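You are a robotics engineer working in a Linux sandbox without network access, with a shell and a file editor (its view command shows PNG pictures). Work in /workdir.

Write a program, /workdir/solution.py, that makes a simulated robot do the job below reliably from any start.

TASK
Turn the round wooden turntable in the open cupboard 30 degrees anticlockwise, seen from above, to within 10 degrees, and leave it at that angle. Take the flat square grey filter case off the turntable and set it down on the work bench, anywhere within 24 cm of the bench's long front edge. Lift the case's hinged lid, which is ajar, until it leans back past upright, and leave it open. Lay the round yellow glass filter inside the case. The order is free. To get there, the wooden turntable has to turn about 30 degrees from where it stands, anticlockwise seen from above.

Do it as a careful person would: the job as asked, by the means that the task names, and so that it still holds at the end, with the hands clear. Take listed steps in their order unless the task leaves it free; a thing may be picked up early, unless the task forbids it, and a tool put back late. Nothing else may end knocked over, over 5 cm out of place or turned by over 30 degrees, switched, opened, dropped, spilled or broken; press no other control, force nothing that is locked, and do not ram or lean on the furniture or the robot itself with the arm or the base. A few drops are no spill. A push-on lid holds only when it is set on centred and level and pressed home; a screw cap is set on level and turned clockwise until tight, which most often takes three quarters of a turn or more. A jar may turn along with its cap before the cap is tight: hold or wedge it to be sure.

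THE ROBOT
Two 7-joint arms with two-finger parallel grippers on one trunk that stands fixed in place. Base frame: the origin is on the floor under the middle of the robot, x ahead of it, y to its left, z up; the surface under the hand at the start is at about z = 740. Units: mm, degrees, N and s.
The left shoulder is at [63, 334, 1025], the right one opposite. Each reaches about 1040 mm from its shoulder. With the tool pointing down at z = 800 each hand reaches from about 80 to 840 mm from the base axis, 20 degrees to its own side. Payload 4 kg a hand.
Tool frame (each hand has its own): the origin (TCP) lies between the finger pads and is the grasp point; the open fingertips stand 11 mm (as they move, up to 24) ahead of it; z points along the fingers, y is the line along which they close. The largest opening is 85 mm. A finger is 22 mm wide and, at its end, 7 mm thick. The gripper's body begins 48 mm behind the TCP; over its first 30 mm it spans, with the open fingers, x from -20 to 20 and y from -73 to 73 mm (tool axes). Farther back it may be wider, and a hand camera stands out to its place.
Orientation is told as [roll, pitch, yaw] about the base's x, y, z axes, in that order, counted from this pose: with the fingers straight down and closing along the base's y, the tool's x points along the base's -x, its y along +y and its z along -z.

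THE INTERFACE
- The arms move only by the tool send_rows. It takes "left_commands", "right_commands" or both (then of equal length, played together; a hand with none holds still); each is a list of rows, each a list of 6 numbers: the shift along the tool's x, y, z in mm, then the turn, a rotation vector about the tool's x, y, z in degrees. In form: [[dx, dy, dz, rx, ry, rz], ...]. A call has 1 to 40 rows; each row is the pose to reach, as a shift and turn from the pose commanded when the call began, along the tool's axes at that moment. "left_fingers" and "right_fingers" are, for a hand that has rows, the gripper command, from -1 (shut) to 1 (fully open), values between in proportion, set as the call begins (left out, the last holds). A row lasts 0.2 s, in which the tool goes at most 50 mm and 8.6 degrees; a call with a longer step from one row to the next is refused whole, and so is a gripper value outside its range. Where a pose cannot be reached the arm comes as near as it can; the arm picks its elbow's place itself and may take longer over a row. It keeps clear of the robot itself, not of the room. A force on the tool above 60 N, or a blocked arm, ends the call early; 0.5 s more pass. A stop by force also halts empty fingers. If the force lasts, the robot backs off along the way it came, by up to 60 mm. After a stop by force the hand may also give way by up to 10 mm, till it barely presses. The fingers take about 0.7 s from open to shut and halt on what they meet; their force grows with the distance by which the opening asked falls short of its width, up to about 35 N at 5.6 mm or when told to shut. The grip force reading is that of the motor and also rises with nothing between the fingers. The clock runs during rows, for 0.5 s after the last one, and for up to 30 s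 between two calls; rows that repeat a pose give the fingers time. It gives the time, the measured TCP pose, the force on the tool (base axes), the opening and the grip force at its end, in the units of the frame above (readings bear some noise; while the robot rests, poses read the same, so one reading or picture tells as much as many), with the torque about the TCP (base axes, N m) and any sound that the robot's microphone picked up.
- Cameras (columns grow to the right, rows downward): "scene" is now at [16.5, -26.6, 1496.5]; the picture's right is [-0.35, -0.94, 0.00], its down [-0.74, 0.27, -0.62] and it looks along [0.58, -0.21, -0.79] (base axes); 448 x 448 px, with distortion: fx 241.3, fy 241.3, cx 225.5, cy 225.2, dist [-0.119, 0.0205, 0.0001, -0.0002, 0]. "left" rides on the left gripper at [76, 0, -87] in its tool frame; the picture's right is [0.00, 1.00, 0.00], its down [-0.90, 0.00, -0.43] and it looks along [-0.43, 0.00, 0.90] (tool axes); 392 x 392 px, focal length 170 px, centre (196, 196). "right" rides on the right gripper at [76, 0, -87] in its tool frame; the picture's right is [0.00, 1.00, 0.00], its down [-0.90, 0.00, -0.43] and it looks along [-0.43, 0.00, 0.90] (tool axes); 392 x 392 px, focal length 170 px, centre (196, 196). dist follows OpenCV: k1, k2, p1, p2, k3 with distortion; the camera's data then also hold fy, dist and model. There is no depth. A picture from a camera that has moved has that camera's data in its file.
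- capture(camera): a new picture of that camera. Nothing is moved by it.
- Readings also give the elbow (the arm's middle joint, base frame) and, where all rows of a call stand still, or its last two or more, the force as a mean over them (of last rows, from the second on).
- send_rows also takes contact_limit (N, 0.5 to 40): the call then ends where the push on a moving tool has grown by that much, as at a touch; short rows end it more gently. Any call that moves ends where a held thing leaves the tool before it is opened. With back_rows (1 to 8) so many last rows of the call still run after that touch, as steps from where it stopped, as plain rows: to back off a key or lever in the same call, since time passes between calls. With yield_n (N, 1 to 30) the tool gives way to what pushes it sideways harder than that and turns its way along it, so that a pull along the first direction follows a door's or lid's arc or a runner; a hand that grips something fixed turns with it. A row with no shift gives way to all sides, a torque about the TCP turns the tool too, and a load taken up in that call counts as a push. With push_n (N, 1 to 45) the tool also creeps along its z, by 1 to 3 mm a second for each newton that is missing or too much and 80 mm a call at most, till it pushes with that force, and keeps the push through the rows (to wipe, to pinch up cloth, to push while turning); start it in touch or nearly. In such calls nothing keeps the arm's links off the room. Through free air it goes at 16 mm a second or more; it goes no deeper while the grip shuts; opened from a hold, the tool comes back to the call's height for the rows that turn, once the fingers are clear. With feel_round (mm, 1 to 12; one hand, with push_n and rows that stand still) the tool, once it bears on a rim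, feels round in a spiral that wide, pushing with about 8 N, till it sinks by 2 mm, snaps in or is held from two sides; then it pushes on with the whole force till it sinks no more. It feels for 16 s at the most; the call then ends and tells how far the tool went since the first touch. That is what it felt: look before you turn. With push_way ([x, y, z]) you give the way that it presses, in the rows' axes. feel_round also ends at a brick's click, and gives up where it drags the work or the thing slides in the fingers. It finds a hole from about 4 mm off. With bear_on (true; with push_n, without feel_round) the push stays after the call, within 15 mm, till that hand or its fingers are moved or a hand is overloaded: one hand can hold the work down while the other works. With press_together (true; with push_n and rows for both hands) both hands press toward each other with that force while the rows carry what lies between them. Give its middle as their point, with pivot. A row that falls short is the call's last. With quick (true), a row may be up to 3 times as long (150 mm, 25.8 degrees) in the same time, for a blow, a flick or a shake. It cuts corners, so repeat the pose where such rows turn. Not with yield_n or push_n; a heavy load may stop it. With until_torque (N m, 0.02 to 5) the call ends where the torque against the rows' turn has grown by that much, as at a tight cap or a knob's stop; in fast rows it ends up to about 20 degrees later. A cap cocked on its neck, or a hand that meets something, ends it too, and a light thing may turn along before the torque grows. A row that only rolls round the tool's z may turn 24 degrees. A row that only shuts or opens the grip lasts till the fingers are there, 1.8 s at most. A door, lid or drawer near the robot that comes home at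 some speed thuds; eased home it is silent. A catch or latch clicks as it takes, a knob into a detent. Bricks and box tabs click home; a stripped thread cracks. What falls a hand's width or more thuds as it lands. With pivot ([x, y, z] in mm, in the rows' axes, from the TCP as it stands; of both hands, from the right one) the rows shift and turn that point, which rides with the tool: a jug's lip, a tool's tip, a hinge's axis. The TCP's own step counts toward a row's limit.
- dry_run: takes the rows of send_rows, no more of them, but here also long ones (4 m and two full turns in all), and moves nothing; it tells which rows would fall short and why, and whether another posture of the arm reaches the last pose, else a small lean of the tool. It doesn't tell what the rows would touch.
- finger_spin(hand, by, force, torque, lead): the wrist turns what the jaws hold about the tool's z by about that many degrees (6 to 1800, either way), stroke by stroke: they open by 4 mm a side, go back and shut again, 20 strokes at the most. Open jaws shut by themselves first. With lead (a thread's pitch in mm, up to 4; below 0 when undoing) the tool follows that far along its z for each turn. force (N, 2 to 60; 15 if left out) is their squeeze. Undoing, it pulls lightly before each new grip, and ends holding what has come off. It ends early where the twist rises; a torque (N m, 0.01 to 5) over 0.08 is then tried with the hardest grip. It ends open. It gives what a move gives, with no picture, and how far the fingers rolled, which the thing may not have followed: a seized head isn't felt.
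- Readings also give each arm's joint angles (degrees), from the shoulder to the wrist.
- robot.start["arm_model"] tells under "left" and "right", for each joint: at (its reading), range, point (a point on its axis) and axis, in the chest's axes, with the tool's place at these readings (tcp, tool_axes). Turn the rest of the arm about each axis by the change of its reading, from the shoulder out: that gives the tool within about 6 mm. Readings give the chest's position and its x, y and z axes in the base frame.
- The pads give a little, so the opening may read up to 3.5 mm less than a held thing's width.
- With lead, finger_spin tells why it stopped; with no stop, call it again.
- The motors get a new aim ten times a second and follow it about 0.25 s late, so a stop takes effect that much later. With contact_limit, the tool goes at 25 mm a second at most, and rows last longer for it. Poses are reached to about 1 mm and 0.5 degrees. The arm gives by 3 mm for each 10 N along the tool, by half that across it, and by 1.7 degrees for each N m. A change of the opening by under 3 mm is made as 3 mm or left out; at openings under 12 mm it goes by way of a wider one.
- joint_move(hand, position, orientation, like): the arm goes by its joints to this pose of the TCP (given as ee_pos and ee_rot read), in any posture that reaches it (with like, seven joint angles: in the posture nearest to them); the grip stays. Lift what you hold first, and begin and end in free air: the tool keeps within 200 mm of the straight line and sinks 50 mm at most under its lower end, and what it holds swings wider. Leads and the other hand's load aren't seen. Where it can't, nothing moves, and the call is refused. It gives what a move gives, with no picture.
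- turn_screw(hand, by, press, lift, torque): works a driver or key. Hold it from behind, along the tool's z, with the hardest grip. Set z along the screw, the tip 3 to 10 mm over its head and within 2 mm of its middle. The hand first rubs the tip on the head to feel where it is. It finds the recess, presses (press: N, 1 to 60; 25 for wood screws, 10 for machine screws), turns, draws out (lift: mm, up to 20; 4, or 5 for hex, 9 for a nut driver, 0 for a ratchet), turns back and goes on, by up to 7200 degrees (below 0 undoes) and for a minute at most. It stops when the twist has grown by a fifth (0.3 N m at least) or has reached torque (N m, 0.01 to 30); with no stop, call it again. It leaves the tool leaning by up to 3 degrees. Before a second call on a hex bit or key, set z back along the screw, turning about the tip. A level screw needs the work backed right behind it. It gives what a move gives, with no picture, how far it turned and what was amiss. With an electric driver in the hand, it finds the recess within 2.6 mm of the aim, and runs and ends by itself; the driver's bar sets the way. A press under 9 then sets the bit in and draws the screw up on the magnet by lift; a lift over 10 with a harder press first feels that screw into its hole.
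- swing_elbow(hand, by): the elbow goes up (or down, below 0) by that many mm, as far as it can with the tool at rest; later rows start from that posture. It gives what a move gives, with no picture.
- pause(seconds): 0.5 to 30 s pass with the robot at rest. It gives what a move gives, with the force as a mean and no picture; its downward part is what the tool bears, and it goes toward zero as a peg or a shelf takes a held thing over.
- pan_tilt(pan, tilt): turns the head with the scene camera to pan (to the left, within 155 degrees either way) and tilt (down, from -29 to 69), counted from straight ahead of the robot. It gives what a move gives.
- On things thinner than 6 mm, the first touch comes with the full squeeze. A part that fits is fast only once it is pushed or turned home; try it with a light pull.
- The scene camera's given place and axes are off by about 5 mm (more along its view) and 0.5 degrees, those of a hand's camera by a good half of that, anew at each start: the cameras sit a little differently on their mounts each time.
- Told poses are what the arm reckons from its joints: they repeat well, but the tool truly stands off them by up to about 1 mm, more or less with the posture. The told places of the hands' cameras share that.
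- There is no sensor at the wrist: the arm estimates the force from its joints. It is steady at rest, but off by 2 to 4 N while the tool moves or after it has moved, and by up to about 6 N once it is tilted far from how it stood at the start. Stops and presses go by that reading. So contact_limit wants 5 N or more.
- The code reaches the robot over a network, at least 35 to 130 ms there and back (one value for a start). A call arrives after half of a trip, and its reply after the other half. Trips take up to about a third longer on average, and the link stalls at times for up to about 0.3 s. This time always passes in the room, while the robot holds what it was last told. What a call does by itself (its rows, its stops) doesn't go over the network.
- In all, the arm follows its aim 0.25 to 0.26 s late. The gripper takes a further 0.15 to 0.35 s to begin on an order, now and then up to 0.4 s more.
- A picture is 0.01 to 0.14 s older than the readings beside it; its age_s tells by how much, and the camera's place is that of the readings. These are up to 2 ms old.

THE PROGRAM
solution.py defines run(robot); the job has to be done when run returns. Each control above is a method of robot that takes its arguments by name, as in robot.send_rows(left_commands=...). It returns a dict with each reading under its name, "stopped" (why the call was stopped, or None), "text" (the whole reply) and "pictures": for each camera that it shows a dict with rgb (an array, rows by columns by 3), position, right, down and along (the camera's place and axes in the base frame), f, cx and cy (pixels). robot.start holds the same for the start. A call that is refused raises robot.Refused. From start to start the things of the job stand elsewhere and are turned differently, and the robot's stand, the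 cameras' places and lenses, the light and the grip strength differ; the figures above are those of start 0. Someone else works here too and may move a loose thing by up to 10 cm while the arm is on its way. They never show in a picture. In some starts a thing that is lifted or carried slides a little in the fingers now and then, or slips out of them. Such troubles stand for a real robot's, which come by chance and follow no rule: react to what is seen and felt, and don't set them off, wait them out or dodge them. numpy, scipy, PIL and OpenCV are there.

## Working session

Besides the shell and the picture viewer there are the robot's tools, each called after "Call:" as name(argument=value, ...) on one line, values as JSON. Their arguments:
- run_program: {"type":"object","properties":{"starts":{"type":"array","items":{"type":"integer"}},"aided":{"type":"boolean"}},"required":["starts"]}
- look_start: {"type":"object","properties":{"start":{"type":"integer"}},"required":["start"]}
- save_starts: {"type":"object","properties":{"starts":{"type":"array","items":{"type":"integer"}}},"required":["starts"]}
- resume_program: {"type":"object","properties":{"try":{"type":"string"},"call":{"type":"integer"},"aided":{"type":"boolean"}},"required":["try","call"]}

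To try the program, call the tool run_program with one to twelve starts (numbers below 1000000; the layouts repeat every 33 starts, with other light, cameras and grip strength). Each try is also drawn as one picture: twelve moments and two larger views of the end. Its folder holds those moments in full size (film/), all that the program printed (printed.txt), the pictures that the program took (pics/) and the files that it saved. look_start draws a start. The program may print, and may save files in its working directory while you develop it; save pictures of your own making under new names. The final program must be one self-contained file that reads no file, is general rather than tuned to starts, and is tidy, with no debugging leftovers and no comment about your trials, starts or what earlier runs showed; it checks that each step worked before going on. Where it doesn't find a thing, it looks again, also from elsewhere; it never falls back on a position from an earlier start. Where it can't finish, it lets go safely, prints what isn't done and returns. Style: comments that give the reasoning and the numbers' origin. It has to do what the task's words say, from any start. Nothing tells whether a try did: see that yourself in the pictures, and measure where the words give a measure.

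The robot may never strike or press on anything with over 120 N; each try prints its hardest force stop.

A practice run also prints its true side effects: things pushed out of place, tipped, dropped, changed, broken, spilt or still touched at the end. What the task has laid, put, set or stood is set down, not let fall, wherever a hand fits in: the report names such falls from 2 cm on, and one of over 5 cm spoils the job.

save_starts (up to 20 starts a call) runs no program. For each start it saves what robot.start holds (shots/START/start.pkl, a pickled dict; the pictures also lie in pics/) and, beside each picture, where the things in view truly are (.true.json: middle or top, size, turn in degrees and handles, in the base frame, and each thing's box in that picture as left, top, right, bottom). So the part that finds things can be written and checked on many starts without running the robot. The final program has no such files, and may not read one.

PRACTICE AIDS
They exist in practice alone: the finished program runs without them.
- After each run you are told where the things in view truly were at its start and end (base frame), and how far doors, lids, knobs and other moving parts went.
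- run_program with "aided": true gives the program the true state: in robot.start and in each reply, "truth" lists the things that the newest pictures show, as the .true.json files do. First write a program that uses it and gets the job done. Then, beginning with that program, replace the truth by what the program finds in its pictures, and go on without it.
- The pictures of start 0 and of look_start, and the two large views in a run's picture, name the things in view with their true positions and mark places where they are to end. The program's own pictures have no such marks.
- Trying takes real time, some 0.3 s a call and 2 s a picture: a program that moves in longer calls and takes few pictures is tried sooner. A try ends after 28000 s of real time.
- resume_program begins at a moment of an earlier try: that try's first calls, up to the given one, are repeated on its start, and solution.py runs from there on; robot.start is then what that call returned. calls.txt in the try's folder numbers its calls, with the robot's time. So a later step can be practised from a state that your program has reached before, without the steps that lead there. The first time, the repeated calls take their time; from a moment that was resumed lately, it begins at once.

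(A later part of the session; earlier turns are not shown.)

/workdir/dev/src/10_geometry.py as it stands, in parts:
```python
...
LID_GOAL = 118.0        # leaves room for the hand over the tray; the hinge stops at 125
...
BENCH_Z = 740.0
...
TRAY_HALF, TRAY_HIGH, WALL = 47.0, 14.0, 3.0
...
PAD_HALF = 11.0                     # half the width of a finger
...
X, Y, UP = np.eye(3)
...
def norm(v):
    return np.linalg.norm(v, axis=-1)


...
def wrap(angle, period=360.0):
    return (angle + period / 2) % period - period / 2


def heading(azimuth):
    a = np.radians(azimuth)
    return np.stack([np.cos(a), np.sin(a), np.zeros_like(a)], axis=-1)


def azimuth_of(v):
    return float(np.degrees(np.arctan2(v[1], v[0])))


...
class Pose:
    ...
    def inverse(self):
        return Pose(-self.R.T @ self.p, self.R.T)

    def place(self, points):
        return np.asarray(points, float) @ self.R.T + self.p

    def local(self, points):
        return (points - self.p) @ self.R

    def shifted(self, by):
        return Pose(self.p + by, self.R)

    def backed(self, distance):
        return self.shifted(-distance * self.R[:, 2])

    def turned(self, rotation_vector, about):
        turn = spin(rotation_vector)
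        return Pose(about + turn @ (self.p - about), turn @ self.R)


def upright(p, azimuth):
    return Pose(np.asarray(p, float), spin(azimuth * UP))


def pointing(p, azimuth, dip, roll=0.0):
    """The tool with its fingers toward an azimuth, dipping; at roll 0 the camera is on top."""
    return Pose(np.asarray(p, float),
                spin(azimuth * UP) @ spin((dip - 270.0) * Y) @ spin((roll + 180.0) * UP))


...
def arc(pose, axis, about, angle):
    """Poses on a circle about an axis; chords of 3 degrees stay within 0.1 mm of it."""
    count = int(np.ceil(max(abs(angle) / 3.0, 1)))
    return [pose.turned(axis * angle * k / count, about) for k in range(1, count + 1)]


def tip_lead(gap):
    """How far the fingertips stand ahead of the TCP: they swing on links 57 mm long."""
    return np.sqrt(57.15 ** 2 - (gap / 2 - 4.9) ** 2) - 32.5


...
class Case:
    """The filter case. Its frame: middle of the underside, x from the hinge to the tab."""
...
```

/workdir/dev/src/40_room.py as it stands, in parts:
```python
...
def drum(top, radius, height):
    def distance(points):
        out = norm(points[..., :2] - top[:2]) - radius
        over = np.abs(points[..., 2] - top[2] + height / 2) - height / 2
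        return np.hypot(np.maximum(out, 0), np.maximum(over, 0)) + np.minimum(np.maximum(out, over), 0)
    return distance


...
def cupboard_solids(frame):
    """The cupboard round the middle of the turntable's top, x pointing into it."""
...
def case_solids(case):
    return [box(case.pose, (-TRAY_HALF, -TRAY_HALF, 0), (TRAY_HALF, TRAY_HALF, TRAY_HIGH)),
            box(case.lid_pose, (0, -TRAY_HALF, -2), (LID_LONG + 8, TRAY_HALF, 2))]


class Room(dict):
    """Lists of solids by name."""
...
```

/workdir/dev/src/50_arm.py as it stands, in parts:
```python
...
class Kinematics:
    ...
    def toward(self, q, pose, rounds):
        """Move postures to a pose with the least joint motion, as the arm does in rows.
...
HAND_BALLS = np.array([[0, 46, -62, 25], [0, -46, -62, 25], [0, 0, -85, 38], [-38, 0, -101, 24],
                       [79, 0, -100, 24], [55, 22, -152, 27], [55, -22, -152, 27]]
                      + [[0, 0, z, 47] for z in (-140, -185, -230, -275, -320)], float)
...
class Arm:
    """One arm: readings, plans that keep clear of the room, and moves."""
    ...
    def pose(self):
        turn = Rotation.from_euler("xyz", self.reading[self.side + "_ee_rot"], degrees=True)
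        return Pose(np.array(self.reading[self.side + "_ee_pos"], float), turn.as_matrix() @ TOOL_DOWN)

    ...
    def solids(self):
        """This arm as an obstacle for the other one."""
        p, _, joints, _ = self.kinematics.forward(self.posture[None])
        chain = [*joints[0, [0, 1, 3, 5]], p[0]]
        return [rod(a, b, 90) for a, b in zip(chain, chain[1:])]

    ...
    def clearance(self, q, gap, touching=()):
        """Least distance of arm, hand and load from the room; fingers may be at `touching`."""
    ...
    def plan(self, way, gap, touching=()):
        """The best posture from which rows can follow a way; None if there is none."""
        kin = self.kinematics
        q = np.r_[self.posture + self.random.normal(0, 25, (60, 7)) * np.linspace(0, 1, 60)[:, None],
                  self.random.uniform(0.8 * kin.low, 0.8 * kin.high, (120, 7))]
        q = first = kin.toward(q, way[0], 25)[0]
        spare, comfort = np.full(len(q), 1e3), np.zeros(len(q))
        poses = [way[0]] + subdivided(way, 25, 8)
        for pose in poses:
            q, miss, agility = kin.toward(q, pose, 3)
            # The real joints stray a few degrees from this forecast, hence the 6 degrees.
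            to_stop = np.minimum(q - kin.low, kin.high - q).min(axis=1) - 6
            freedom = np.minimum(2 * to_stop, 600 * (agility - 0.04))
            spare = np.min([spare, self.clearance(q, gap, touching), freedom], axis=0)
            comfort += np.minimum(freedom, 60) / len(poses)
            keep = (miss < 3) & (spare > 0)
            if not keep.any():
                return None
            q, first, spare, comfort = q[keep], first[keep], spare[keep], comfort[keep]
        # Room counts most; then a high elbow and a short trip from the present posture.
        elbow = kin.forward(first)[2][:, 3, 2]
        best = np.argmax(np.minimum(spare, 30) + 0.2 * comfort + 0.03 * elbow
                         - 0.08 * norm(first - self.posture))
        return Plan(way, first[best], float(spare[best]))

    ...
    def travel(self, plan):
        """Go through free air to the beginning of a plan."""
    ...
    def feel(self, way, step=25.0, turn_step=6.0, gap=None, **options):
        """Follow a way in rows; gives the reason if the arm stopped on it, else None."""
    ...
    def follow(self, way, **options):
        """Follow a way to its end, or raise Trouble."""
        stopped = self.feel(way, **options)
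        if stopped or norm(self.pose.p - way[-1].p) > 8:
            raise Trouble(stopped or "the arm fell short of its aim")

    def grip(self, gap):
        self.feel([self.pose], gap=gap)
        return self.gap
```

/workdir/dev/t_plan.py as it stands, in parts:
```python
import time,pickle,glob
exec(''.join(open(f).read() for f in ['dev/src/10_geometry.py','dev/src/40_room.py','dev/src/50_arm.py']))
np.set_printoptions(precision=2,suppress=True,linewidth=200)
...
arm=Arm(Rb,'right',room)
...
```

```bash
cd /workdir && cat > dev/src/x_collect.py <<'E'
import pickle,time
def _run(robot):
    np.set_printoptions(precision=1,suppress=True,linewidth=200)
    def tr(d):
        T=d['truth']
        return {t['name']+('_top' if 'top' in t else ''):t for t in T}
    K=tr(robot.start); data=[]
    C=np.array(K['wooden turntable']['centre'])+10*UP; edge=C[0]-710; o=C-[910,-190,983]
    room=Room()
    room['bench']=[lambda p:p[...,2]-BENCH_Z]; room['cupboard']=cupboard_solids(upright(C,0)); room['turntable']=[drum(C,165,33)]
    room['robot']=[drum(np.array([0,0,1600.]),70,900),drum(np.array([60,-330,1080.]),70,400)]
    room['clutter']=[drum(o+[482,68,845.],45,105),drum(o+[480,-70,803.],40,105),drum(o+[572,0,833.],45,105)]
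    left=Arm(robot,'left',room); arm=Arm(robot,'right',room)
    sh=left.kinematics.points[0]; left.follow(arc(left.pose,UP,sh,50-azimuth_of(left.pose.p-sh)))
    room['robot']+=left.solids()
    def snap(tag,cam='right'):
        d=robot.capture(camera=cam); K.update(tr(d))
        data.append(dict(tag=tag,cam=cam,pic=d['pictures'][cam],truth=dict(K),p=arm.pose.p,R=arm.pose.R,gap=arm.gap))
        pickle.dump(data,open('data.pkl','wb'))
        g=lambda n,*k:[K[n].get(a) for a in k] if n in K else None
        print(tag,'t',arm.reading['clock'],arm.pose.p,'gap',arm.gap,'q',arm.posture,'TT',g('wooden turntable','centre','now'),'case',g('grey filter case','centre','yaw','tilt'),'lid',g('grey filter case lid','now'),'F',g('yellow filter','centre','tilt'))
    def case(): return Case(upright(np.array(K['grey filter case_top']['top'])-3*UP,K['grey filter case']['yaw']-90),K['grey filter case lid']['now'])
    def goto(way,gap,touch=()):
        P=arm.plan(way,gap,touch); t=time.time(); arm.travel(P); print('  travel',P.posture,arm.posture-P.posture,'spare',P.spare,arm.pose.p-way[0].p,time.time()-t); return P
    snap('survey','scene')
    spot=np.array([edge+130,-270,740.])
    goto([pointing(spot+[-20,0,110],180,60)],85); snap('calib')
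    def look(): goto([pointing(C+[-250,20,90],0,30)],85); snap('look')
    def turn():
        g=pointing(C+heading(175)*163-10*UP,-15,0,-90); a=arc(g,UP,C,30)
        goto([g.backed(70),g]+a+[a[-1].backed(70)],45,['turntable']); arm.grip(45); snap('prerim')
        arm.follow([g],step=20); arm.grip(0); arm.follow(arc(arm.pose,UP,C,30)); arm.grip(45); arm.follow([arm.pose.backed(70)]); snap('postrim')
    look(); arm.grip(20)
    arm.follow([pointing(C+[-240,-40,130],15,42)]); snap('look2')
    first=abs(wrap(case().facing-135))<10
    if first: turn(); look(); arm.grip(20); arm.follow([pointing(C+[-240,-40,130],15,42)]); snap('look2')
    c=case(); fr=c.facing
    az=min([fr+180,fr+90,fr-90],key=lambda a:abs(wrap(a))); front=az==fr+180
    lat=heading(az-90) if front else heading(fr)
    Ed=c.pose.p+lat*45.5-heading(az)*44+UP*14
    def at(dip,depth):
        g=pointing(Ed,az,dip); return g.shifted(g.R@[15.5,0,depth-24])
    d0=35 if front else 20; gap=18 if front else 14
    way=[at(d0,-50),at(d0,23),at(35,23)]; g=way[-1]; out=[g.shifted(20*UP),g.shifted(20*UP-heading(az/2)*(c.pose.p[0]-C[0]+250))]
    goto(way+out,gap,['turntable']); arm.grip(gap); snap('pregrasp')
    arm.follow([at(d0,-20)]); snap('near')
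    arm.follow(way[1:],step=10,turn_step=3); arm.grip(0); snap('grasped')
    arm.follow(out[:1],step=5); snap('lifted'); arm.follow(out[1:],step=20); snap('out')
    rel=[c.pose.inverse()@w for w in way]
    arm.load=np.array([[*rel[-1].local(np.array([u,v,z])),r] for u,z,r in ((-25,15,32),(25,25,40)) for v in (-25,25)])
    goal=upright(spot,90); down=[(goal@rel[-1]).shifted(80*UP)]+[goal@r for r in rel[::-1]]
    goto(down,gap,['bench']); snap('over')
    arm.follow([down[1].shifted(12*UP)],step=15); snap('low')
    print(arm.feel([down[1].shifted(-5*UP)],step=3,contact_limit=5)); arm.grip(gap); arm.load=np.zeros((0,4))
    arm.follow(down[2:],step=12,turn_step=3); snap('set')
    c=case(); room['case']=case_solids(c); L=c.lid_pose
    g=pointing(L.place([95,30,0]),c.facing+180,c.lid,-90); a=arc(g,-L.R[:,1],L.p,LID_GOAL-c.lid)
    goto([g.backed(60),g]+a+[a[-1].backed(60)],24,['case']); arm.grip(24); snap('prelid')
    arm.follow([g],step=10); arm.grip(0); arm.follow(arc(arm.pose,-L.R[:,1],L.p,LID_GOAL-c.lid)); arm.grip(24); arm.follow([arm.pose.backed(60)],step=15); snap('postlid')
    c=case(); room['case']=case_solids(c); arm.grip(85)
    goto([pointing(c.pose.place([80,0,120]),c.facing+180,50)],85); snap('open')
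    snap('survey2','scene'); F=np.array(K['yellow filter']['centre']); F[2]=740
    az=c.facing+45
    goto([pointing(F+120*UP,az,90),pointing(F+20*UP,az,90),pointing(c.pose.p+50*UP,az,90),pointing(c.pose.p+23*UP,az,90)],70,['bench','case']); snap('fil120')
    for k in range(3):
        F=np.array(K['yellow filter']['centre']); F[2]=740
        arm.follow([pointing(F+40*UP,az,90)]); snap('fil40')
        if norm(np.array(K['yellow filter']['centre'])[:2]-F[:2])<3: break
    arm.follow([pointing(F+20.5*UP,az,90)],step=8); snap('fil20'); arm.grip(0); arm.follow([pointing(F+50*UP,az,90)],step=8); snap('filheld')
    arm.follow([pointing(c.pose.p+50*UP,az,90)],step=20); snap('filover')
    print(arm.feel([pointing(c.pose.p+20*UP,az,90)],step=3,contact_limit=5)); arm.grip(70); snap('filin')
    arm.follow([arm.pose.backed(120)],step=15); snap('end')
E
cat > dev/src/x_log.py <<'E'

def run(robot):
    import contextlib,traceback
    with open('log.txt','w') as f, contextlib.redirect_stdout(f):
        try: _run(robot)
        except Exception: traceback.print_exc(file=f)
E
cd dev/src && cat 10_geometry.py 40_room.py 50_arm.py x_collect.py x_log.py > ../../solution.py
```

```text
(no output)
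```

Call:
run_program(starts=[0,16], aided=true)

```text
start 0: the program ran to its end; ended at 49 s after 29 calls; force stops 0; side effects: none; picture: runs/009_start0/film.png
truly, at the start (base frame, mm): wooden turntable middle [910.0, -190.0, 973.0], turned to -0.0 degrees (shut 0.0, open 360.0); grey filter case middle [834.0, -85.0, 990.0], turned -135.0 degrees; bench front strip top [315.0, 0.0, 740.0], turned -90.0 degrees; grey filter case lid middle [838.0, -88.0, 1020.0], turned to 24.6 degrees (shut 0.0, open 125.0); yellow filter middle [250.0, 65.0, 743.0], turned 54.0 degrees; grey filter case top [835.0, -85.0, 986.0], turned -135.0 degrees; wide-angle lens front cap middle [482.0, 68.0, 841.0], turned -70.0 degrees; wide-angle lens focus ring middle [482.0, 68.0, 804.0], turned to 0.0 degrees (shut 0.0, open 120.0); cupboard wing latch middle [540.0, -545.0, 1172.0], turned to 90.0 degrees (shut 0.0, open 90.0); wide-angle lens middle [482.0, 68.0, 792.0], turned -70.0 degrees; ultra-wide lens front cap middle [480.0, -70.0, 799.0], turned -115.0 degrees
truly, at the end (base frame, mm): wooden turntable middle [910.0, -190.0, 973.0], turned to 29.7 degrees (shut 0.0, open 360.0); grey filter case middle [792.0, -136.0, 990.0], turned -105.0 degrees; bench front strip top [315.0, 0.0, 740.0], turned -90.0 degrees; grey filter case lid middle [797.0, -137.0, 1020.0], turned to 24.6 degrees (shut 0.0, open 125.0); yellow filter middle [250.0, 65.0, 743.0], turned 54.0 degrees; grey filter case top [793.0, -136.0, 986.0], turned -105.0 degrees; rear lens cap middle [880.0, -250.0, 1242.0], turned -90.0 degrees; telephoto lens aperture ring middle [880.0, -250.0, 1256.0], turned to 0.0 degrees (shut 0.0, open 51.0); right cupboard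 door middle [646.0, -455.0, 990.0], turned to 128.0 degrees (shut 0.0, open 128.0); rear lens cap middle [880.0, -120.0, 1242.0], turned -90.0 degrees; portrait lens middle [880.0, -120.0, 1286.0], turned -90.0 degrees; telephoto lens middle [880.0, -250.0, 1315.0], turned -90.0 degrees; telephoto lens focus ring middle [880.0, -250.0, 1332.0], turned to 0.0 degrees (shut 0.0, open 120.0); portrait lens focus ring middle [880.0, -120.0, 1311.0], turned to 0.0 degrees (shut 0.0, open 120.0); portrait lens front cap middle [880.0, -120.0, 1334.0], turned -90.0 degrees; cupboard wing latch middle [540.0, -545.0, 1172.0], turned to 90.0 degrees (shut 0.0, open 90.0)
truly, parts that move: wooden turntable turns from 0 (shut) to 360 (open) degrees: -0 at the start, -0 to 29.7 on the way, 29.7 at the end; grey filter case lid turns from 0 (shut) to 125 (open) degrees: 24.6 at the start, 24.6 to 24.6 on the way, 24.6 at the end; wide-angle lens focus ring turns from 0 (shut) to 120 (open) degrees: 0 at the start, 0 to 0 on the way, 0 at the end; cupboard wing latch turns from 0 (shut) to 90 (open) degrees: 90 at the start, 90 to 90 on the way, 90 at the end; ultra-wide lens focus ring turns from 0 (shut) to 120 (open) degrees: 0 at the start, 0 to 0 on the way, 0 at the end; right cupboard door turns from 0 (shut) to 128 (open) degrees: 128 at the start, 128 to 128 on the way, 128 at the end; reportage lens focus ring turns from 0 (shut) to 120 (open) degrees: 0 at the start, 0 to 0 on the way, 0 at the end; ultra-wide lens aperture ring turns from 0 (shut) to 51 (open) degrees: 0 at the start, 0 to 0 on the way, 0 at the end

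start 16: the program ran to its end; ended at 26 s after 13 calls; force stops 0; side effects: none; picture: runs/009_start16/film.png
truly, at the start (base frame, mm): wooden turntable middle [910.0, -190.0, 973.0], turned to -0.0 degrees (shut 0.0, open 360.0); grey filter case middle [832.0, -114.0, 990.0], turned 45.0 degrees; bench front strip top [315.0, 0.0, 740.0], turned -90.0 degrees; grey filter case lid middle [828.0, -110.0, 1020.0], turned to 24.6 degrees (shut 0.0, open 125.0); yellow filter middle [360.0, 55.0, 743.0], turned -128.0 degrees; grey filter case top [831.0, -113.0, 986.0], turned 45.0 degrees; wide-angle lens front cap middle [482.0, 68.0, 841.0], turned -70.0 degrees; wide-angle lens focus ring middle [482.0, 68.0, 804.0], turned to 0.0 degrees (shut 0.0, open 120.0); wide-angle lens middle [482.0, 68.0, 792.0], turned -70.0 degrees
truly, at the end (base frame, mm): wooden turntable middle [910.0, -190.0, 973.0], turned to -0.0 degrees (shut 0.0, open 360.0); grey filter case middle [832.0, -114.0, 990.0], turned 45.0 degrees; bench front strip top [315.0, 0.0, 740.0], turned -90.0 degrees; grey filter case lid middle [828.0, -110.0, 1020.0], turned to 24.6 degrees (shut 0.0, open 125.0); yellow filter middle [360.0, 55.0, 743.0], turned -128.0 degrees; grey filter case top [831.0, -113.0, 986.0], turned 45.0 degrees; rear lens cap middle [880.0, -250.0, 1242.0], turned -90.0 degrees; telephoto lens aperture ring middle [880.0, -250.0, 1256.0], turned to 0.0 degrees (shut 0.0, open 51.0); right cupboard door middle [646.0, -455.0, 990.0], turned to 128.0 degrees (shut 0.0, open 128.0); rear lens cap middle [880.0, -120.0, 1242.0], turned -90.0 degrees; portrait lens middle [880.0, -120.0, 1286.0], turned -90.0 degrees; telephoto lens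 middle [880.0, -250.0, 1315.0], turned -90.0 degrees; telephoto lens focus ring middle [880.0, -250.0, 1332.0], turned to 0.0 degrees (shut 0.0, open 120.0); portrait lens focus ring middle [880.0, -120.0, 1311.0], turned to 0.0 degrees (shut 0.0, open 120.0); portrait lens front cap middle [880.0, -120.0, 1334.0], turned -90.0 degrees; cupboard wing latch middle [540.0, -545.0, 1172.0], turned to 90.0 degrees (shut 0.0, open 90.0)
truly, parts that move: wooden turntable turns from 0 (shut) to 360 (open) degrees: -0 at the start, -0 to -0 on the way, -0 at the end; grey filter case lid turns from 0 (shut) to 125 (open) degrees: 24.6 at the start, 24.6 to 24.6 on the way, 24.6 at the end; wide-angle lens focus ring turns from 0 (shut) to 120 (open) degrees: 0 at the start, 0 to 0 on the way, 0 at the end; right cupboard door turns from 0 (shut) to 128 (open) degrees: 128 at the start, 128 to 128 on the way, 128 at the end; ultra-wide lens focus ring turns from 0 (shut) to 120 (open) degrees: 0 at the start, 0 to 0 on the way, 0 at the end; reportage lens focus ring turns from 0 (shut) to 120 (open) degrees: 0 at the start, 0 to 0 on the way, 0 at the end; ultra-wide lens aperture ring turns from 0 (shut) to 51 (open) degrees: 0 at the start, 0 to 0 on the way, 0 at the end; telephoto lens aperture ring turns from 0 (shut) to 51 (open) degrees: 0 at the start, 0 to 0 on the way, 0 at the end
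```

```bash
cd /workdir && cut -c1-250 runs/009_start0/log.txt runs/009_start16/log.txt
```

```text
survey t 0.0 [ 340.8 -159.5 1208.9] gap 85.0 q [ 29.4   3.2  -1.8  73.3   0.1 103.5 148.8] TT [[910.0, -190.0, 973.0], -0.0] case [[834.0, -85.0, 990.0], -135.0, 0] lid [24.6] F [[250.0, 65.0, 743.0], 0]
  travel [-29.   50.1 -59.8 110.8  28.4  72.5 133.4] [-0.   0.2  0.1 -0.2 -0.   0.3  0.2] spare 56.49423495746723 [ 0.1 -0.1  0.2] 3.3452413082122803
calib t 10.7 [ 310.1 -270.1  850.2] gap 85.0 q [-29.   50.3 -59.7 110.6  28.4  72.8 133.6] TT [[910.0, -190.0, 973.0], -0.0] case [[834.0, -85.0, 990.0], -135.0, 0] lid [24.6] F [[250.0, 65.0, 743.0], 0]
  travel [-14.9  27.8 -56.3 110.7 -73.1 -45.8  70.6] [ 2.4 -1.8  4.4  0.2 -0.2  2.9 -1.3] spare 56.63650960539127 [-0.6  0.3 -0.1] 6.305525064468384
look t 19.2 [ 659.4 -169.7 1072.9] gap 85.0 q [-12.5  26.  -51.9 110.9 -73.3 -42.9  69.3] TT [[910.0, -190.0, 973.0], -0.0] case [[834.0, -85.0, 990.0], -135.0, 0] lid [24.6] F [[250.0, 65.0, 743.0], 0]
look2 t 23.0 [ 670.  -230.7 1114.2] gap 20.3 q [ -43.5   32.6  -77.8   96.5 -116.   -37.   136.7] TT [[910.0, -190.0, 973.0], -0.0] case [[834.0, -85.0, 990.0], -135.0, 0] lid [24.6] F [[250.0, 65.0, 743.0], 0]
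  travel [ 26.6  54.7 -16.4 113.3 -49.4 -91.9 108.5] [-1.2  0.5 -1.8 -0.1  0.7 -1.2  1. ] spare 23.87159483015992 [-0.2  0.4 -0.4] 4.102895021438599
prerim t 29.8 [ 679.9 -157.3  972.8] gap 45.2 q [ 25.4  55.2 -18.2 113.2 -48.7 -93.1 109.6] TT [[910.0, -190.0, 973.0], -0.0] case [[834.0, -85.0, 990.0], -135.0, 0] lid [24.6] F [[250.0, 65.0, 743.0], 0]
postrim t 38.3 [ 695.2 -277.1  973.5] gap 44.9 q [ -7.5  51.5  -3.7 127.   20.  -87.6  92.1] TT [[910.0, -190.0, 973.0], 29.7] case [[792.0, -136.0, 990.0], -105.0, 0] lid [24.6] F [[250.0, 65.0, 743.0], 0]
  travel [-14.6  27.6 -55.8 110.7 -73.2 -45.5  70.5] [ 2.5 -1.7  4.2  0.  -0.7  2.7 -0.7] spare 56.55631858200383 [-0.1  1.   0.4] 6.644376516342163
look t 46.0 [ 659.9 -169.  1073.4] gap 44.9 q [-12.1  25.9 -51.6 110.7 -73.9 -42.8  69.8] TT [[910.0, -190.0, 973.0], 29.7] case [[792.0, -136.0, 990.0], -105.0, 0] lid [24.6] F [[250.0, 65.0, 743.0], 0]
look2 t 49.3 [ 669.3 -231.3 1112.4] gap 19.5 q [ -43.7   32.5  -77.6   97.  -115.6  -36.3  136.1] TT [[910.0, -190.0, 973.0], 29.7] case [[792.0, -136.0, 990.0], -105.0, 0] lid [24.6] F [[250.0, 65.0, 743.0], 0]
Traceback (most recent call last):
  File "solution.py", line 504, in run
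    try: _run(robot)
         ~~~~^^^^^^^
  File "solution.py", line 472, in _run
    goto(way+out,gap,['turntable']); arm.grip(gap); snap('pregrasp')
    ~~~~^^^^^^^^^^^^^^^^^^^^^^^^^^^
  File "solution.py", line 451, in goto
    P=arm.plan(way,gap,touch); t=time.time(); arm.travel(P); print('  travel',P.posture,arm.posture-P.posture,'spare',P.spare,arm.pose.p-way[0].p,time.time()-t); return P
                                              ~~~~~~~~~~^^^
  File "solution.py", line 385, in travel
    stops = self.route(plan.posture)
                       ^^^^^^^^^^^^
AttributeError: 'NoneType' object has no attribute 'posture'
survey t 0.0 [ 309.2 -214.8 1209.2] gap 85.1 q [ 89.1 -10.1  51.5  81.9   8.2 104.3 144. ] TT [[910.0, -190.0, 973.0], -0.0] case [[832.0, -114.0, 990.0], 45.0, 0] lid [24.6] F [[360.0, 55.0, 743.0], 0]
  travel [143.9 -56.3 109.6 113.7  35.6  77.  125.5] [-0.1 -0.2 -0.1  0.   0.1 -0.1 -0.2] spare 50.25742637488071 [ 0.1  0.2 -0.7] 3.2967777252197266
calib t 10.4 [ 310.1 -269.8  849.3] gap 85.1 q [143.8 -56.5 109.5 113.7  35.7  76.9 125.3] TT [[910.0, -190.0, 973.0], -0.0] case [[832.0, -114.0, 990.0], 45.0, 0] lid [24.6] F [[360.0, 55.0, 743.0], 0]
  travel [ 69.7  25.1  60.3 113.3  13.9  -4.5 -38.4] [-0.6 -0.5 -1.1 -0.1 -9.   0.5  9.4] spare 49.19200026731813 [-0.1 -0.4  0.2] 9.023399114608765
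look t 21.8 [ 659.9 -170.4 1073.2] gap 85.1 q [ 69.1  24.6  59.2 113.2   4.9  -4.  -29. ] TT [[910.0, -190.0, 973.0], -0.0] case [[832.0, -114.0, 990.0], 45.0, 0] lid [24.6] F [[360.0, 55.0, 743.0], 0]
look2 t 25.6 [ 670.1 -230.  1113. ] gap 20.4 q [ -3.1  13.9 -11.2  97.7  -9.7  21.3  15.8] TT [[910.0, -190.0, 973.0], -0.0] case [[832.0, -114.0, 990.0], 45.0, 0] lid [24.6] F [[360.0, 55.0, 743.0], 0]
Traceback (most recent call last):
  File "solution.py", line 504, in run
    try: _run(robot)
         ~~~~^^^^^^^
  File "solution.py", line 472, in _run
    goto(way+out,gap,['turntable']); arm.grip(gap); snap('pregrasp')
    ~~~~^^^^^^^^^^^^^^^^^^^^^^^^^^^
  File "solution.py", line 451, in goto
    P=arm.plan(way,gap,touch); t=time.time(); arm.travel(P); print('  travel',P.posture,arm.posture-P.posture,'spare',P.spare,arm.pose.p-way[0].p,time.time()-t); return P
                                              ~~~~~~~~~~^^^
  File "solution.py", line 385, in travel
    stops = self.route(plan.posture)
                       ^^^^^^^^^^^^
AttributeError: 'NoneType' object has no attribute 'posture'
```

```bash
cd /workdir && python3 - <<'E'
import re
f='dev/src/50_arm.py'; s=open(f).read()
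s=s.replace("""            comfort += np.minimum(freedom, 60) / len(poses)
""","""            # With the wrist straight, small turns of the tool swing the whole arm.
            comfort += np.minimum(np.minimum(freedom, 1.5 * np.abs(q[:, 5])), 60) / len(poses)
""").replace("+ 0.2 * comfort + 0.03 * elbow\n                         - 0.08 *","+ 0.3 * comfort + 0.03 * elbow\n                         - 0.06 *")
open(f,'w').write(s)
f='dev/src/x_collect.py'; s=open(f).read()
s=s.replace("heading(az/2)","X"); open(f,'w').write(s)
E
cat > dev/t_plan2.py <<'E'
exec(open('dev/t_plan.py').read().split("T('look'")[0])
for name,off,yaw in (('0',(-76,105),-135),('14',(-88,87),-81),('15',(-56,72),-72),('16',(-78,76),45),('23',(-62,67),-4),('31',(-64,69),-85),('32',(-66,71),-56)):
  for th in (-30,-15,0,15,30):
    c=upright(C+[*off,0],yaw-90).turned(th*UP,C); fr=azimuth_of(c.R[:,0]); res=[]
    for az,front,s in ((fr+180,1,1),(fr+180,1,-1),(fr+90,0,0),(fr-90,0,0)):
        if abs(wrap(az))>70: continue
        lat=heading(az-90*s) if front else heading(fr); Ed=c.p+lat*45.5-heading(az)*44+UP*14
        def at(dip,depth):
            g=pointing(Ed,az,dip); return g.shifted(g.R@[15.5,0,depth-24])
        d0=35 if front else 20
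        way=[at(d0,-50),at(d0,23),at(35,23)]; g=way[-1]; out=[g.shifted(20*UP),g.shifted(20*UP-X*(c.p[0]-C[0]+250))]
        P=arm.plan(way+out,18,['turntable']); res.append((round(wrap(az)),front,s,P and round(P.spare)))
    print(name,th,res)
E
python3 dev/t_plan2.py | tail -35
```

```text
0 -30 [(15, 0, 0, None)]
0 -15 [(-60, 1, 1, None), (-60, 1, -1, None), (30, 0, 0, 4)]
0 0 [(-45, 1, 1, None), (-45, 1, -1, None), (45, 0, 0, 13)]
0 15 [(-30, 1, 1, 27), (-30, 1, -1, None), (60, 0, 0, None)]
0 30 [(-15, 1, 1, 38), (-15, 1, -1, 15)]
14 -30 [(-21, 1, 1, None), (-21, 1, -1, None), (69, 0, 0, None)]
14 -15 [(-6, 1, 1, 12), (-6, 1, -1, None)]
14 0 [(9, 1, 1, 12), (9, 1, -1, 15)]
14 15 [(24, 1, 1, 12), (24, 1, -1, 31), (-66, 0, 0, None)]
14 30 [(39, 1, 1, 8), (39, 1, -1, 41), (-51, 0, 0, 38)]
15 -30 [(-12, 1, 1, None), (-12, 1, -1, None)]
15 -15 [(3, 1, 1, None), (3, 1, -1, None)]
15 0 [(18, 1, 1, None), (18, 1, -1, 12)]
15 15 [(33, 1, 1, None), (33, 1, -1, 13), (-57, 0, 0, None)]
15 30 [(48, 1, 1, None), (48, 1, -1, 15), (-42, 0, 0, 16)]
16 -30 [(15, 0, 0, None)]
16 -15 [(30, 0, 0, None)]
16 0 [(45, 0, 0, None)]
16 15 [(60, 0, 0, None)]
16 30 []
23 -30 [(56, 1, 1, None), (56, 1, -1, None), (-34, 0, 0, None)]
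23 -15 [(-19, 0, 0, 7)]
23 0 [(-4, 0, 0, 12)]
23 15 [(11, 0, 0, 12)]
23 30 [(26, 0, 0, 8)]
31 -30 [(-25, 1, 1, None), (-25, 1, -1, None), (65, 0, 0, None)]
31 -15 [(-10, 1, 1, 6), (-10, 1, -1, None)]
31 0 [(5, 1, 1, 11), (5, 1, -1, 4)]
31 15 [(20, 1, 1, 10), (20, 1, -1, 14), (-70, 0, 0, None)]
31 30 [(35, 1, 1, None), (35, 1, -1, 20), (-55, 0, 0, 15)]
32 -30 [(4, 1, 1, None), (4, 1, -1, None)]
32 -15 [(19, 1, 1, None), (19, 1, -1, 8)]
32 0 [(34, 1, 1, None), (34, 1, -1, 12), (-56, 0, 0, None)]
32 15 [(49, 1, 1, None), (49, 1, -1, 14), (-41, 0, 0, 15)]
32 30 [(64, 1, 1, None), (64, 1, -1, None), (-26, 0, 0, 21)]
```

```bash
cd /workdir && cat > dev/t_plan3.py <<'E'
exec(open('dev/t_plan.py').read().split("T('look'")[0])
kin=arm.kinematics
for name,off,yaw,th,da,s in (('15',(-56,72),-72,0,180,1),('16',(-78,76),45,0,90,0),('16',(-78,76),45,-15,90,0),('16',(-78,76),45,10,90,0),('23',(-62,67),-4,0,90,0),('23',(-62,67),-4,30,90,0),('14',(-88,87),-81,0,180,1)):
    c=upright(C+[*off,0],yaw-90).turned(th*UP,C); fr=azimuth_of(c.R[:,0]); az=fr+da; front=da==180
    lat=heading(az-90*s) if front else heading(fr); Ed=c.p+lat*45.5-heading(az)*44+UP*14
    def at(dip,depth):
        g=pointing(Ed,az,dip); return g.shifted(g.R@[15.5,0,depth-24])
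    d0=35 if front else 20
    way=[at(d0,-50),at(d0,23),at(35,23)]; g=way[-1]; out=[g.shifted(20*UP),g.shifted(20*UP-X*(c.p[0]-C[0]+250))]
    print(name,th,wrap(az))
    for w in way+out:
        q=arm.random.uniform(0.8*kin.low,0.8*kin.high,(200,7)); q,m,ag=kin.toward(q,w,30); ok=m<2
        if not ok.any(): print('  unreach',norm(w.backed(309.5).p-kin.points[1])); continue
        cen=w.place(HAND_BALLS[:,:3]); D=np.array([s(cen)-HAND_BALLS[:,3] for s in room['cupboard']+room['turntable']])
        print('  reach',norm(w.backed(309.5).p-kin.points[1]).round(),'ag',ag[ok].max().round(3),'clear',arm.clearance(q[ok],18,['turntable']).max().round(),D.min().round(),np.unravel_index(D.argmin(),D.shape))
E
python3 dev/t_plan3.py | tail -n +4 | sed 's/np.int64//g'
```

```text
15 0 18.0
  reach 520.0 ag 0.201 clear -1.0 -1.0 ((2), (4))
  reach 561.0 ag 0.186 clear 19.0 19.0 ((2), (5))
  reach 561.0 ag 0.185 clear 19.0 19.0 ((2), (5))
  reach 567.0 ag 0.183 clear -0.0 -0.0 ((2), (5))
  reach 392.0 ag 0.209 clear 134.0 135.0 ((2), (4))
16 0 45.0
  reach 541.0 ag 0.192 clear -4.0 -4.0 ((7), (11))
  reach 577.0 ag 0.177 clear 4.0 4.0 ((8), (3))
  reach 619.0 ag 0.154 clear 10.0 10.0 ((7), (11))
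  reach 625.0 ag 0.15 clear -2.0 -2.0 ((2), (5))
  reach 463.0 ag 0.208 clear 95.0 95.0 ((8), (0))
16 -15 30.0
  reach 483.0 ag 0.213 clear 31.0 31.0 ((2), (4))
  reach 537.0 ag 0.196 clear 4.0 4.0 ((8), (3))
  reach 589.0 ag 0.171 clear 19.0 18.0 ((2), (5))
  reach 595.0 ag 0.168 clear -1.0 -2.0 ((2), (5))
  reach 416.0 ag 0.212 clear 117.0 117.0 ((8), (0))
16 10 55.0
  reach 596.0 ag 0.165 clear -76.0 -76.0 ((7), (11))
  reach 619.0 ag 0.153 clear -56.0 -56.0 ((7), (11))
  reach 652.0 ag 0.13 clear -44.0 -44.0 ((7), (11))
  reach 657.0 ag 0.126 clear -40.0 -40.0 ((7), (11))
  reach 506.0 ag 0.198 clear 55.0 55.0 ((7), (11))
23 0 -4.0
  reach 446.0 ag 0.22 clear 76.0 76.0 ((2), (4))
  reach 499.0 ag 0.209 clear 24.0 24.0 ((8), (2))
  reach 552.0 ag 0.189 clear 32.0 32.0 ((2), (4))
  reach 558.0 ag 0.187 clear 12.0 12.0 ((2), (4))
  reach 402.0 ag 0.21 clear 133.0 155.0 ((2), (4))
23 30 26.0
  reach 440.0 ag 0.221 clear 25.0 25.0 ((7), (0))
  reach 492.0 ag 0.211 clear 21.0 20.0 ((7), (0))
  reach 545.0 ag 0.192 clear 24.0 24.0 ((2), (5))
  reach 551.0 ag 0.189 clear 8.0 8.0 ((2), (5))
  reach 401.0 ag 0.211 clear 109.0 109.0 ((7), (0))
14 0 9.0
  reach 487.0 ag 0.21 clear 39.0 39.0 ((2), (4))
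  reach 527.0 ag 0.199 clear 32.0 32.0 ((2), (4))
  reach 527.0 ag 0.199 clear 32.0 32.0 ((2), (4))
  reach 533.0 ag 0.197 clear 12.0 12.0 ((2), (4))
  reach 394.0 ag 0.209 clear 134.0 144.0 ((2), (4))
```

```bash
cd /workdir && cat > dev/src/60_ways.py <<'E'
GRASP_DIP = 29.0
GRASP_GAP = 14.0


def wall_grasps():
    dip = np.radians(GRASP_DIP)
    over = 4.0
    depth = (TRAY_HIGH + over * np.cos(dip) - WALL - 1.5) / np.sin(dip)
    grasps = []
    for azimuth, wall in ((180, Y), (180, -Y), (90, X), (-90, X)):
        corner = wall * (TRAY_HALF - WALL / 2) - heading(azimuth) * (TRAY_HALF - WALL) + TRAY_HIGH * UP
        tool = pointing(corner, azimuth, GRASP_DIP)
        grasps.append(tool.shifted(tool.R @ [PAD_HALF + over, 0, depth - tip_lead(0)]))
    return grasps


E
python3 - <<'E'
f='dev/src/x_collect.py'; s=open(f).read()
a=s.index("    c=case(); fr=c.facing"); b=s.index("    arm.load=np.array([[")
s=s[:a]+'''    c=case(); gap=GRASP_GAP; opts=[]
    for k,r in enumerate(wall_grasps()):
        g=c.pose@r; way=[g.backed(75),g,g.shifted(15*UP),g.shifted(15*UP-X*(c.pose.p[0]-C[0]+250))]
        P=arm.plan(way,gap,['turntable']); print('grasp',k,P and P.spare)
        if P: opts.append((P.spare-10*(k>1),k,way,r))
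    _,k,way,r=max(opts)
    goto(way,gap,['turntable']); arm.grip(gap); snap('pregrasp')
    arm.follow([way[1].backed(45)]); snap('near')
    arm.follow(way[1:2],step=10,turn_step=3); arm.grip(0); snap('grasped')
    arm.follow(way[2:3],step=5); snap('lifted'); arm.follow(way[3:],step=20); snap('out')
    rel=[r.backed(75),r]
'''+s[b:]
open(f,'w').write(s)
E
cd dev/src && cat 10_geometry.py 40_room.py 50_arm.py 60_ways.py x_collect.py x_log.py > ../../solution.py
```

```text
(no output)
```

Call:
run_program(starts=[1,16], aided=true)

```text
start 1: the program ran to its end; ended at 142 s after 87 calls; force stops 0; side effects: none; picture: runs/010_start1/film.png
truly, at the start (base frame, mm): wooden turntable middle [960.0, -240.0, 973.0], turned to -0.0 degrees (shut 0.0, open 360.0); grey filter case middle [884.0, -134.0, 990.0], turned -135.0 degrees; bench front strip top [365.0, -50.0, 740.0], turned -90.0 degrees; grey filter case lid middle [888.0, -138.0, 1020.0], turned to 24.6 degrees (shut 0.0, open 125.0); yellow filter middle [300.0, 59.0, 743.0], turned -58.0 degrees; grey filter case top [885.0, -135.0, 986.0], turned -135.0 degrees; wide-angle lens front cap middle [532.0, 18.0, 841.0], turned -70.0 degrees
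truly, at the end (base frame, mm): wooden turntable middle [960.0, -239.0, 973.0], turned to 31.2 degrees (shut 0.0, open 360.0); grey filter case middle [379.0, -268.0, 747.0], turned 180.0 degrees; bench front strip top [365.0, -50.0, 740.0], turned -90.0 degrees; grey filter case lid middle [379.0, -341.0, 798.0], turned to 117.9 degrees (shut 0.0, open 125.0); yellow filter middle [378.0, -268.0, 747.0], turned -58.0 degrees; grey filter case top [379.0, -269.0, 743.0], turned 180.0 degrees; ultra-wide lens front cap middle [530.0, -120.0, 799.0], turned -115.0 degrees; ultra-wide lens focus ring middle [530.0, -120.0, 787.0], turned to 0.0 degrees (shut 0.0, open 120.0); ultra-wide lens middle [530.0, -120.0, 771.0], turned -115.0 degrees; ultra-wide lens aperture ring middle [530.0, -120.0, 760.0], turned to 0.0 degrees (shut 0.0, open 51.0); rear lens cap middle [530.0, -120.0, 747.0], turned -115.0 degrees; wide-angle lens front cap middle [532.0, 18.0, 841.0], turned -70.0 degrees; reportage lens front cap middle [622.0, -50.0, 829.0], turned -82.0 degrees; wide-angle lens focus ring middle [532.0, 18.0, 804.0], turned to 0.0 degrees (shut 0.0, open 120.0); wide-angle lens middle [532.0, 18.0, 792.0], turned -70.0 degrees; reportage lens focus ring middle [622.0, -50.0, 799.0], turned to 0.0 degrees (shut 0.0, open 120.0)
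truly, parts that move: wooden turntable turns from 0 (shut) to 360 (open) degrees: -0 at the start, -0.2 to 31.3 on the way, 31.2 at the end; grey filter case lid turns from 0 (shut) to 125 (open) degrees: 24.6 at the start, 24 to 117.9 on the way, 117.9 at the end; ultra-wide lens focus ring turns from 0 (shut) to 120 (open) degrees: 0 at the start, 0 to 0 on the way, 0 at the end; wide-angle lens focus ring turns from 0 (shut) to 120 (open) degrees: 0 at the start, 0 to 0 on the way, 0 at the end; reportage lens focus ring turns from 0 (shut) to 120 (open) degrees: 0 at the start, 0 to 0 on the way, 0 at the end; right cupboard door turns from 0 (shut) to 128 (open) degrees: 128 at the start, 128 to 128 on the way, 128 at the end; ultra-wide lens aperture ring turns from 0 (shut) to 51 (open) degrees: 0 at the start, 0 to 0 on the way, 0 at the end; left cupboard door turns from 0 (shut) to 125 (open) degrees: 0 at the start, 0 to 0 on the way, 0 at the end

start 16: the program ran to its end; ended at 41 s after 27 calls; force stops 0; side effects: filter case is still touched; picture: runs/010_start16/film.png
truly, at the start (base frame, mm): wooden turntable middle [910.0, -190.0, 973.0], turned to -0.0 degrees (shut 0.0, open 360.0); grey filter case middle [832.0, -114.0, 990.0], turned 45.0 degrees; bench front strip top [315.0, 0.0, 740.0], turned -90.0 degrees; grey filter case lid middle [828.0, -110.0, 1020.0], turned to 24.6 degrees (shut 0.0, open 125.0); yellow filter middle [360.0, 55.0, 743.0], turned -128.0 degrees; grey filter case top [831.0, -113.0, 986.0], turned 45.0 degrees; wide-angle lens front cap middle [482.0, 68.0, 841.0], turned -70.0 degrees; wide-angle lens focus ring middle [482.0, 68.0, 804.0], turned to 0.0 degrees (shut 0.0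, open 120.0); wide-angle lens middle [482.0, 68.0, 792.0], turned -70.0 degrees
truly, at the end (base frame, mm): wooden turntable middle [910.0, -190.0, 973.0], turned to -0.0 degrees (shut 0.0, open 360.0); grey filter case middle [661.0, -113.0, 1004.0], turned 45.0 degrees; bench front strip top [315.0, 0.0, 740.0], turned -90.0 degrees; grey filter case lid middle [658.0, -110.0, 1034.0], turned to 24.5 degrees (shut 0.0, open 125.0); yellow filter middle [360.0, 55.0, 743.0], turned -128.0 degrees; grey filter case top [661.0, -113.0, 1000.0], turned 45.0 degrees; reportage lens front cap middle [572.0, 0.0, 829.0], turned -82.0 degrees; right cupboard door middle [646.0, -455.0, 990.0], turned to 128.0 degrees (shut 0.0, open 128.0); reportage lens focus ring middle [572.0, 0.0, 799.0], turned to 0.0 degrees (shut 0.0, open 120.0); rear lens cap middle [880.0, -120.0, 1242.0], turned -90.0 degrees; reportage lens middle [572.0, 0.0, 786.0], turned -82.0 degrees; ultra-wide lens front cap middle [480.0, -70.0, 799.0], turned -115.0 degrees; rear lens cap middle [880.0, -250.0, 1242.0], turned -90.0 degrees; ultra-wide lens focus ring middle [480.0, -70.0, 787.0], turned to 0.0 degrees (shut 0.0, open 120.0); telephoto lens aperture ring middle [880.0, -250.0, 1256.0], turned to 0.0 degrees (shut 0.0, open 51.0); ultra-wide lens middle [480.0, -70.0, 771.0], turned -115.0 degrees
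truly, parts that move: wooden turntable turns from 0 (shut) to 360 (open) degrees: -0 at the start, -0 to -0 on the way, -0 at the end; grey filter case lid turns from 0 (shut) to 125 (open) degrees: 24.6 at the start, 24.5 to 24.6 on the way, 24.5 at the end; wide-angle lens focus ring turns from 0 (shut) to 120 (open) degrees: 0 at the start, 0 to 0 on the way, 0 at the end; right cupboard door turns from 0 (shut) to 128 (open) degrees: 128 at the start, 128 to 128 on the way, 128 at the end; ultra-wide lens focus ring turns from 0 (shut) to 120 (open) degrees: 0 at the start, 0 to 0 on the way, 0 at the end; reportage lens focus ring turns from 0 (shut) to 120 (open) degrees: 0 at the start, 0 to 0 on the way, 0 at the end; ultra-wide lens aperture ring turns from 0 (shut) to 51 (open) degrees: 0 at the start, 0 to 0 on the way, 0 at the end; left cupboard door turns from 0 (shut) to 125 (open) degrees: 0 at the start, 0 to 0 on the way, 0 at the end
```

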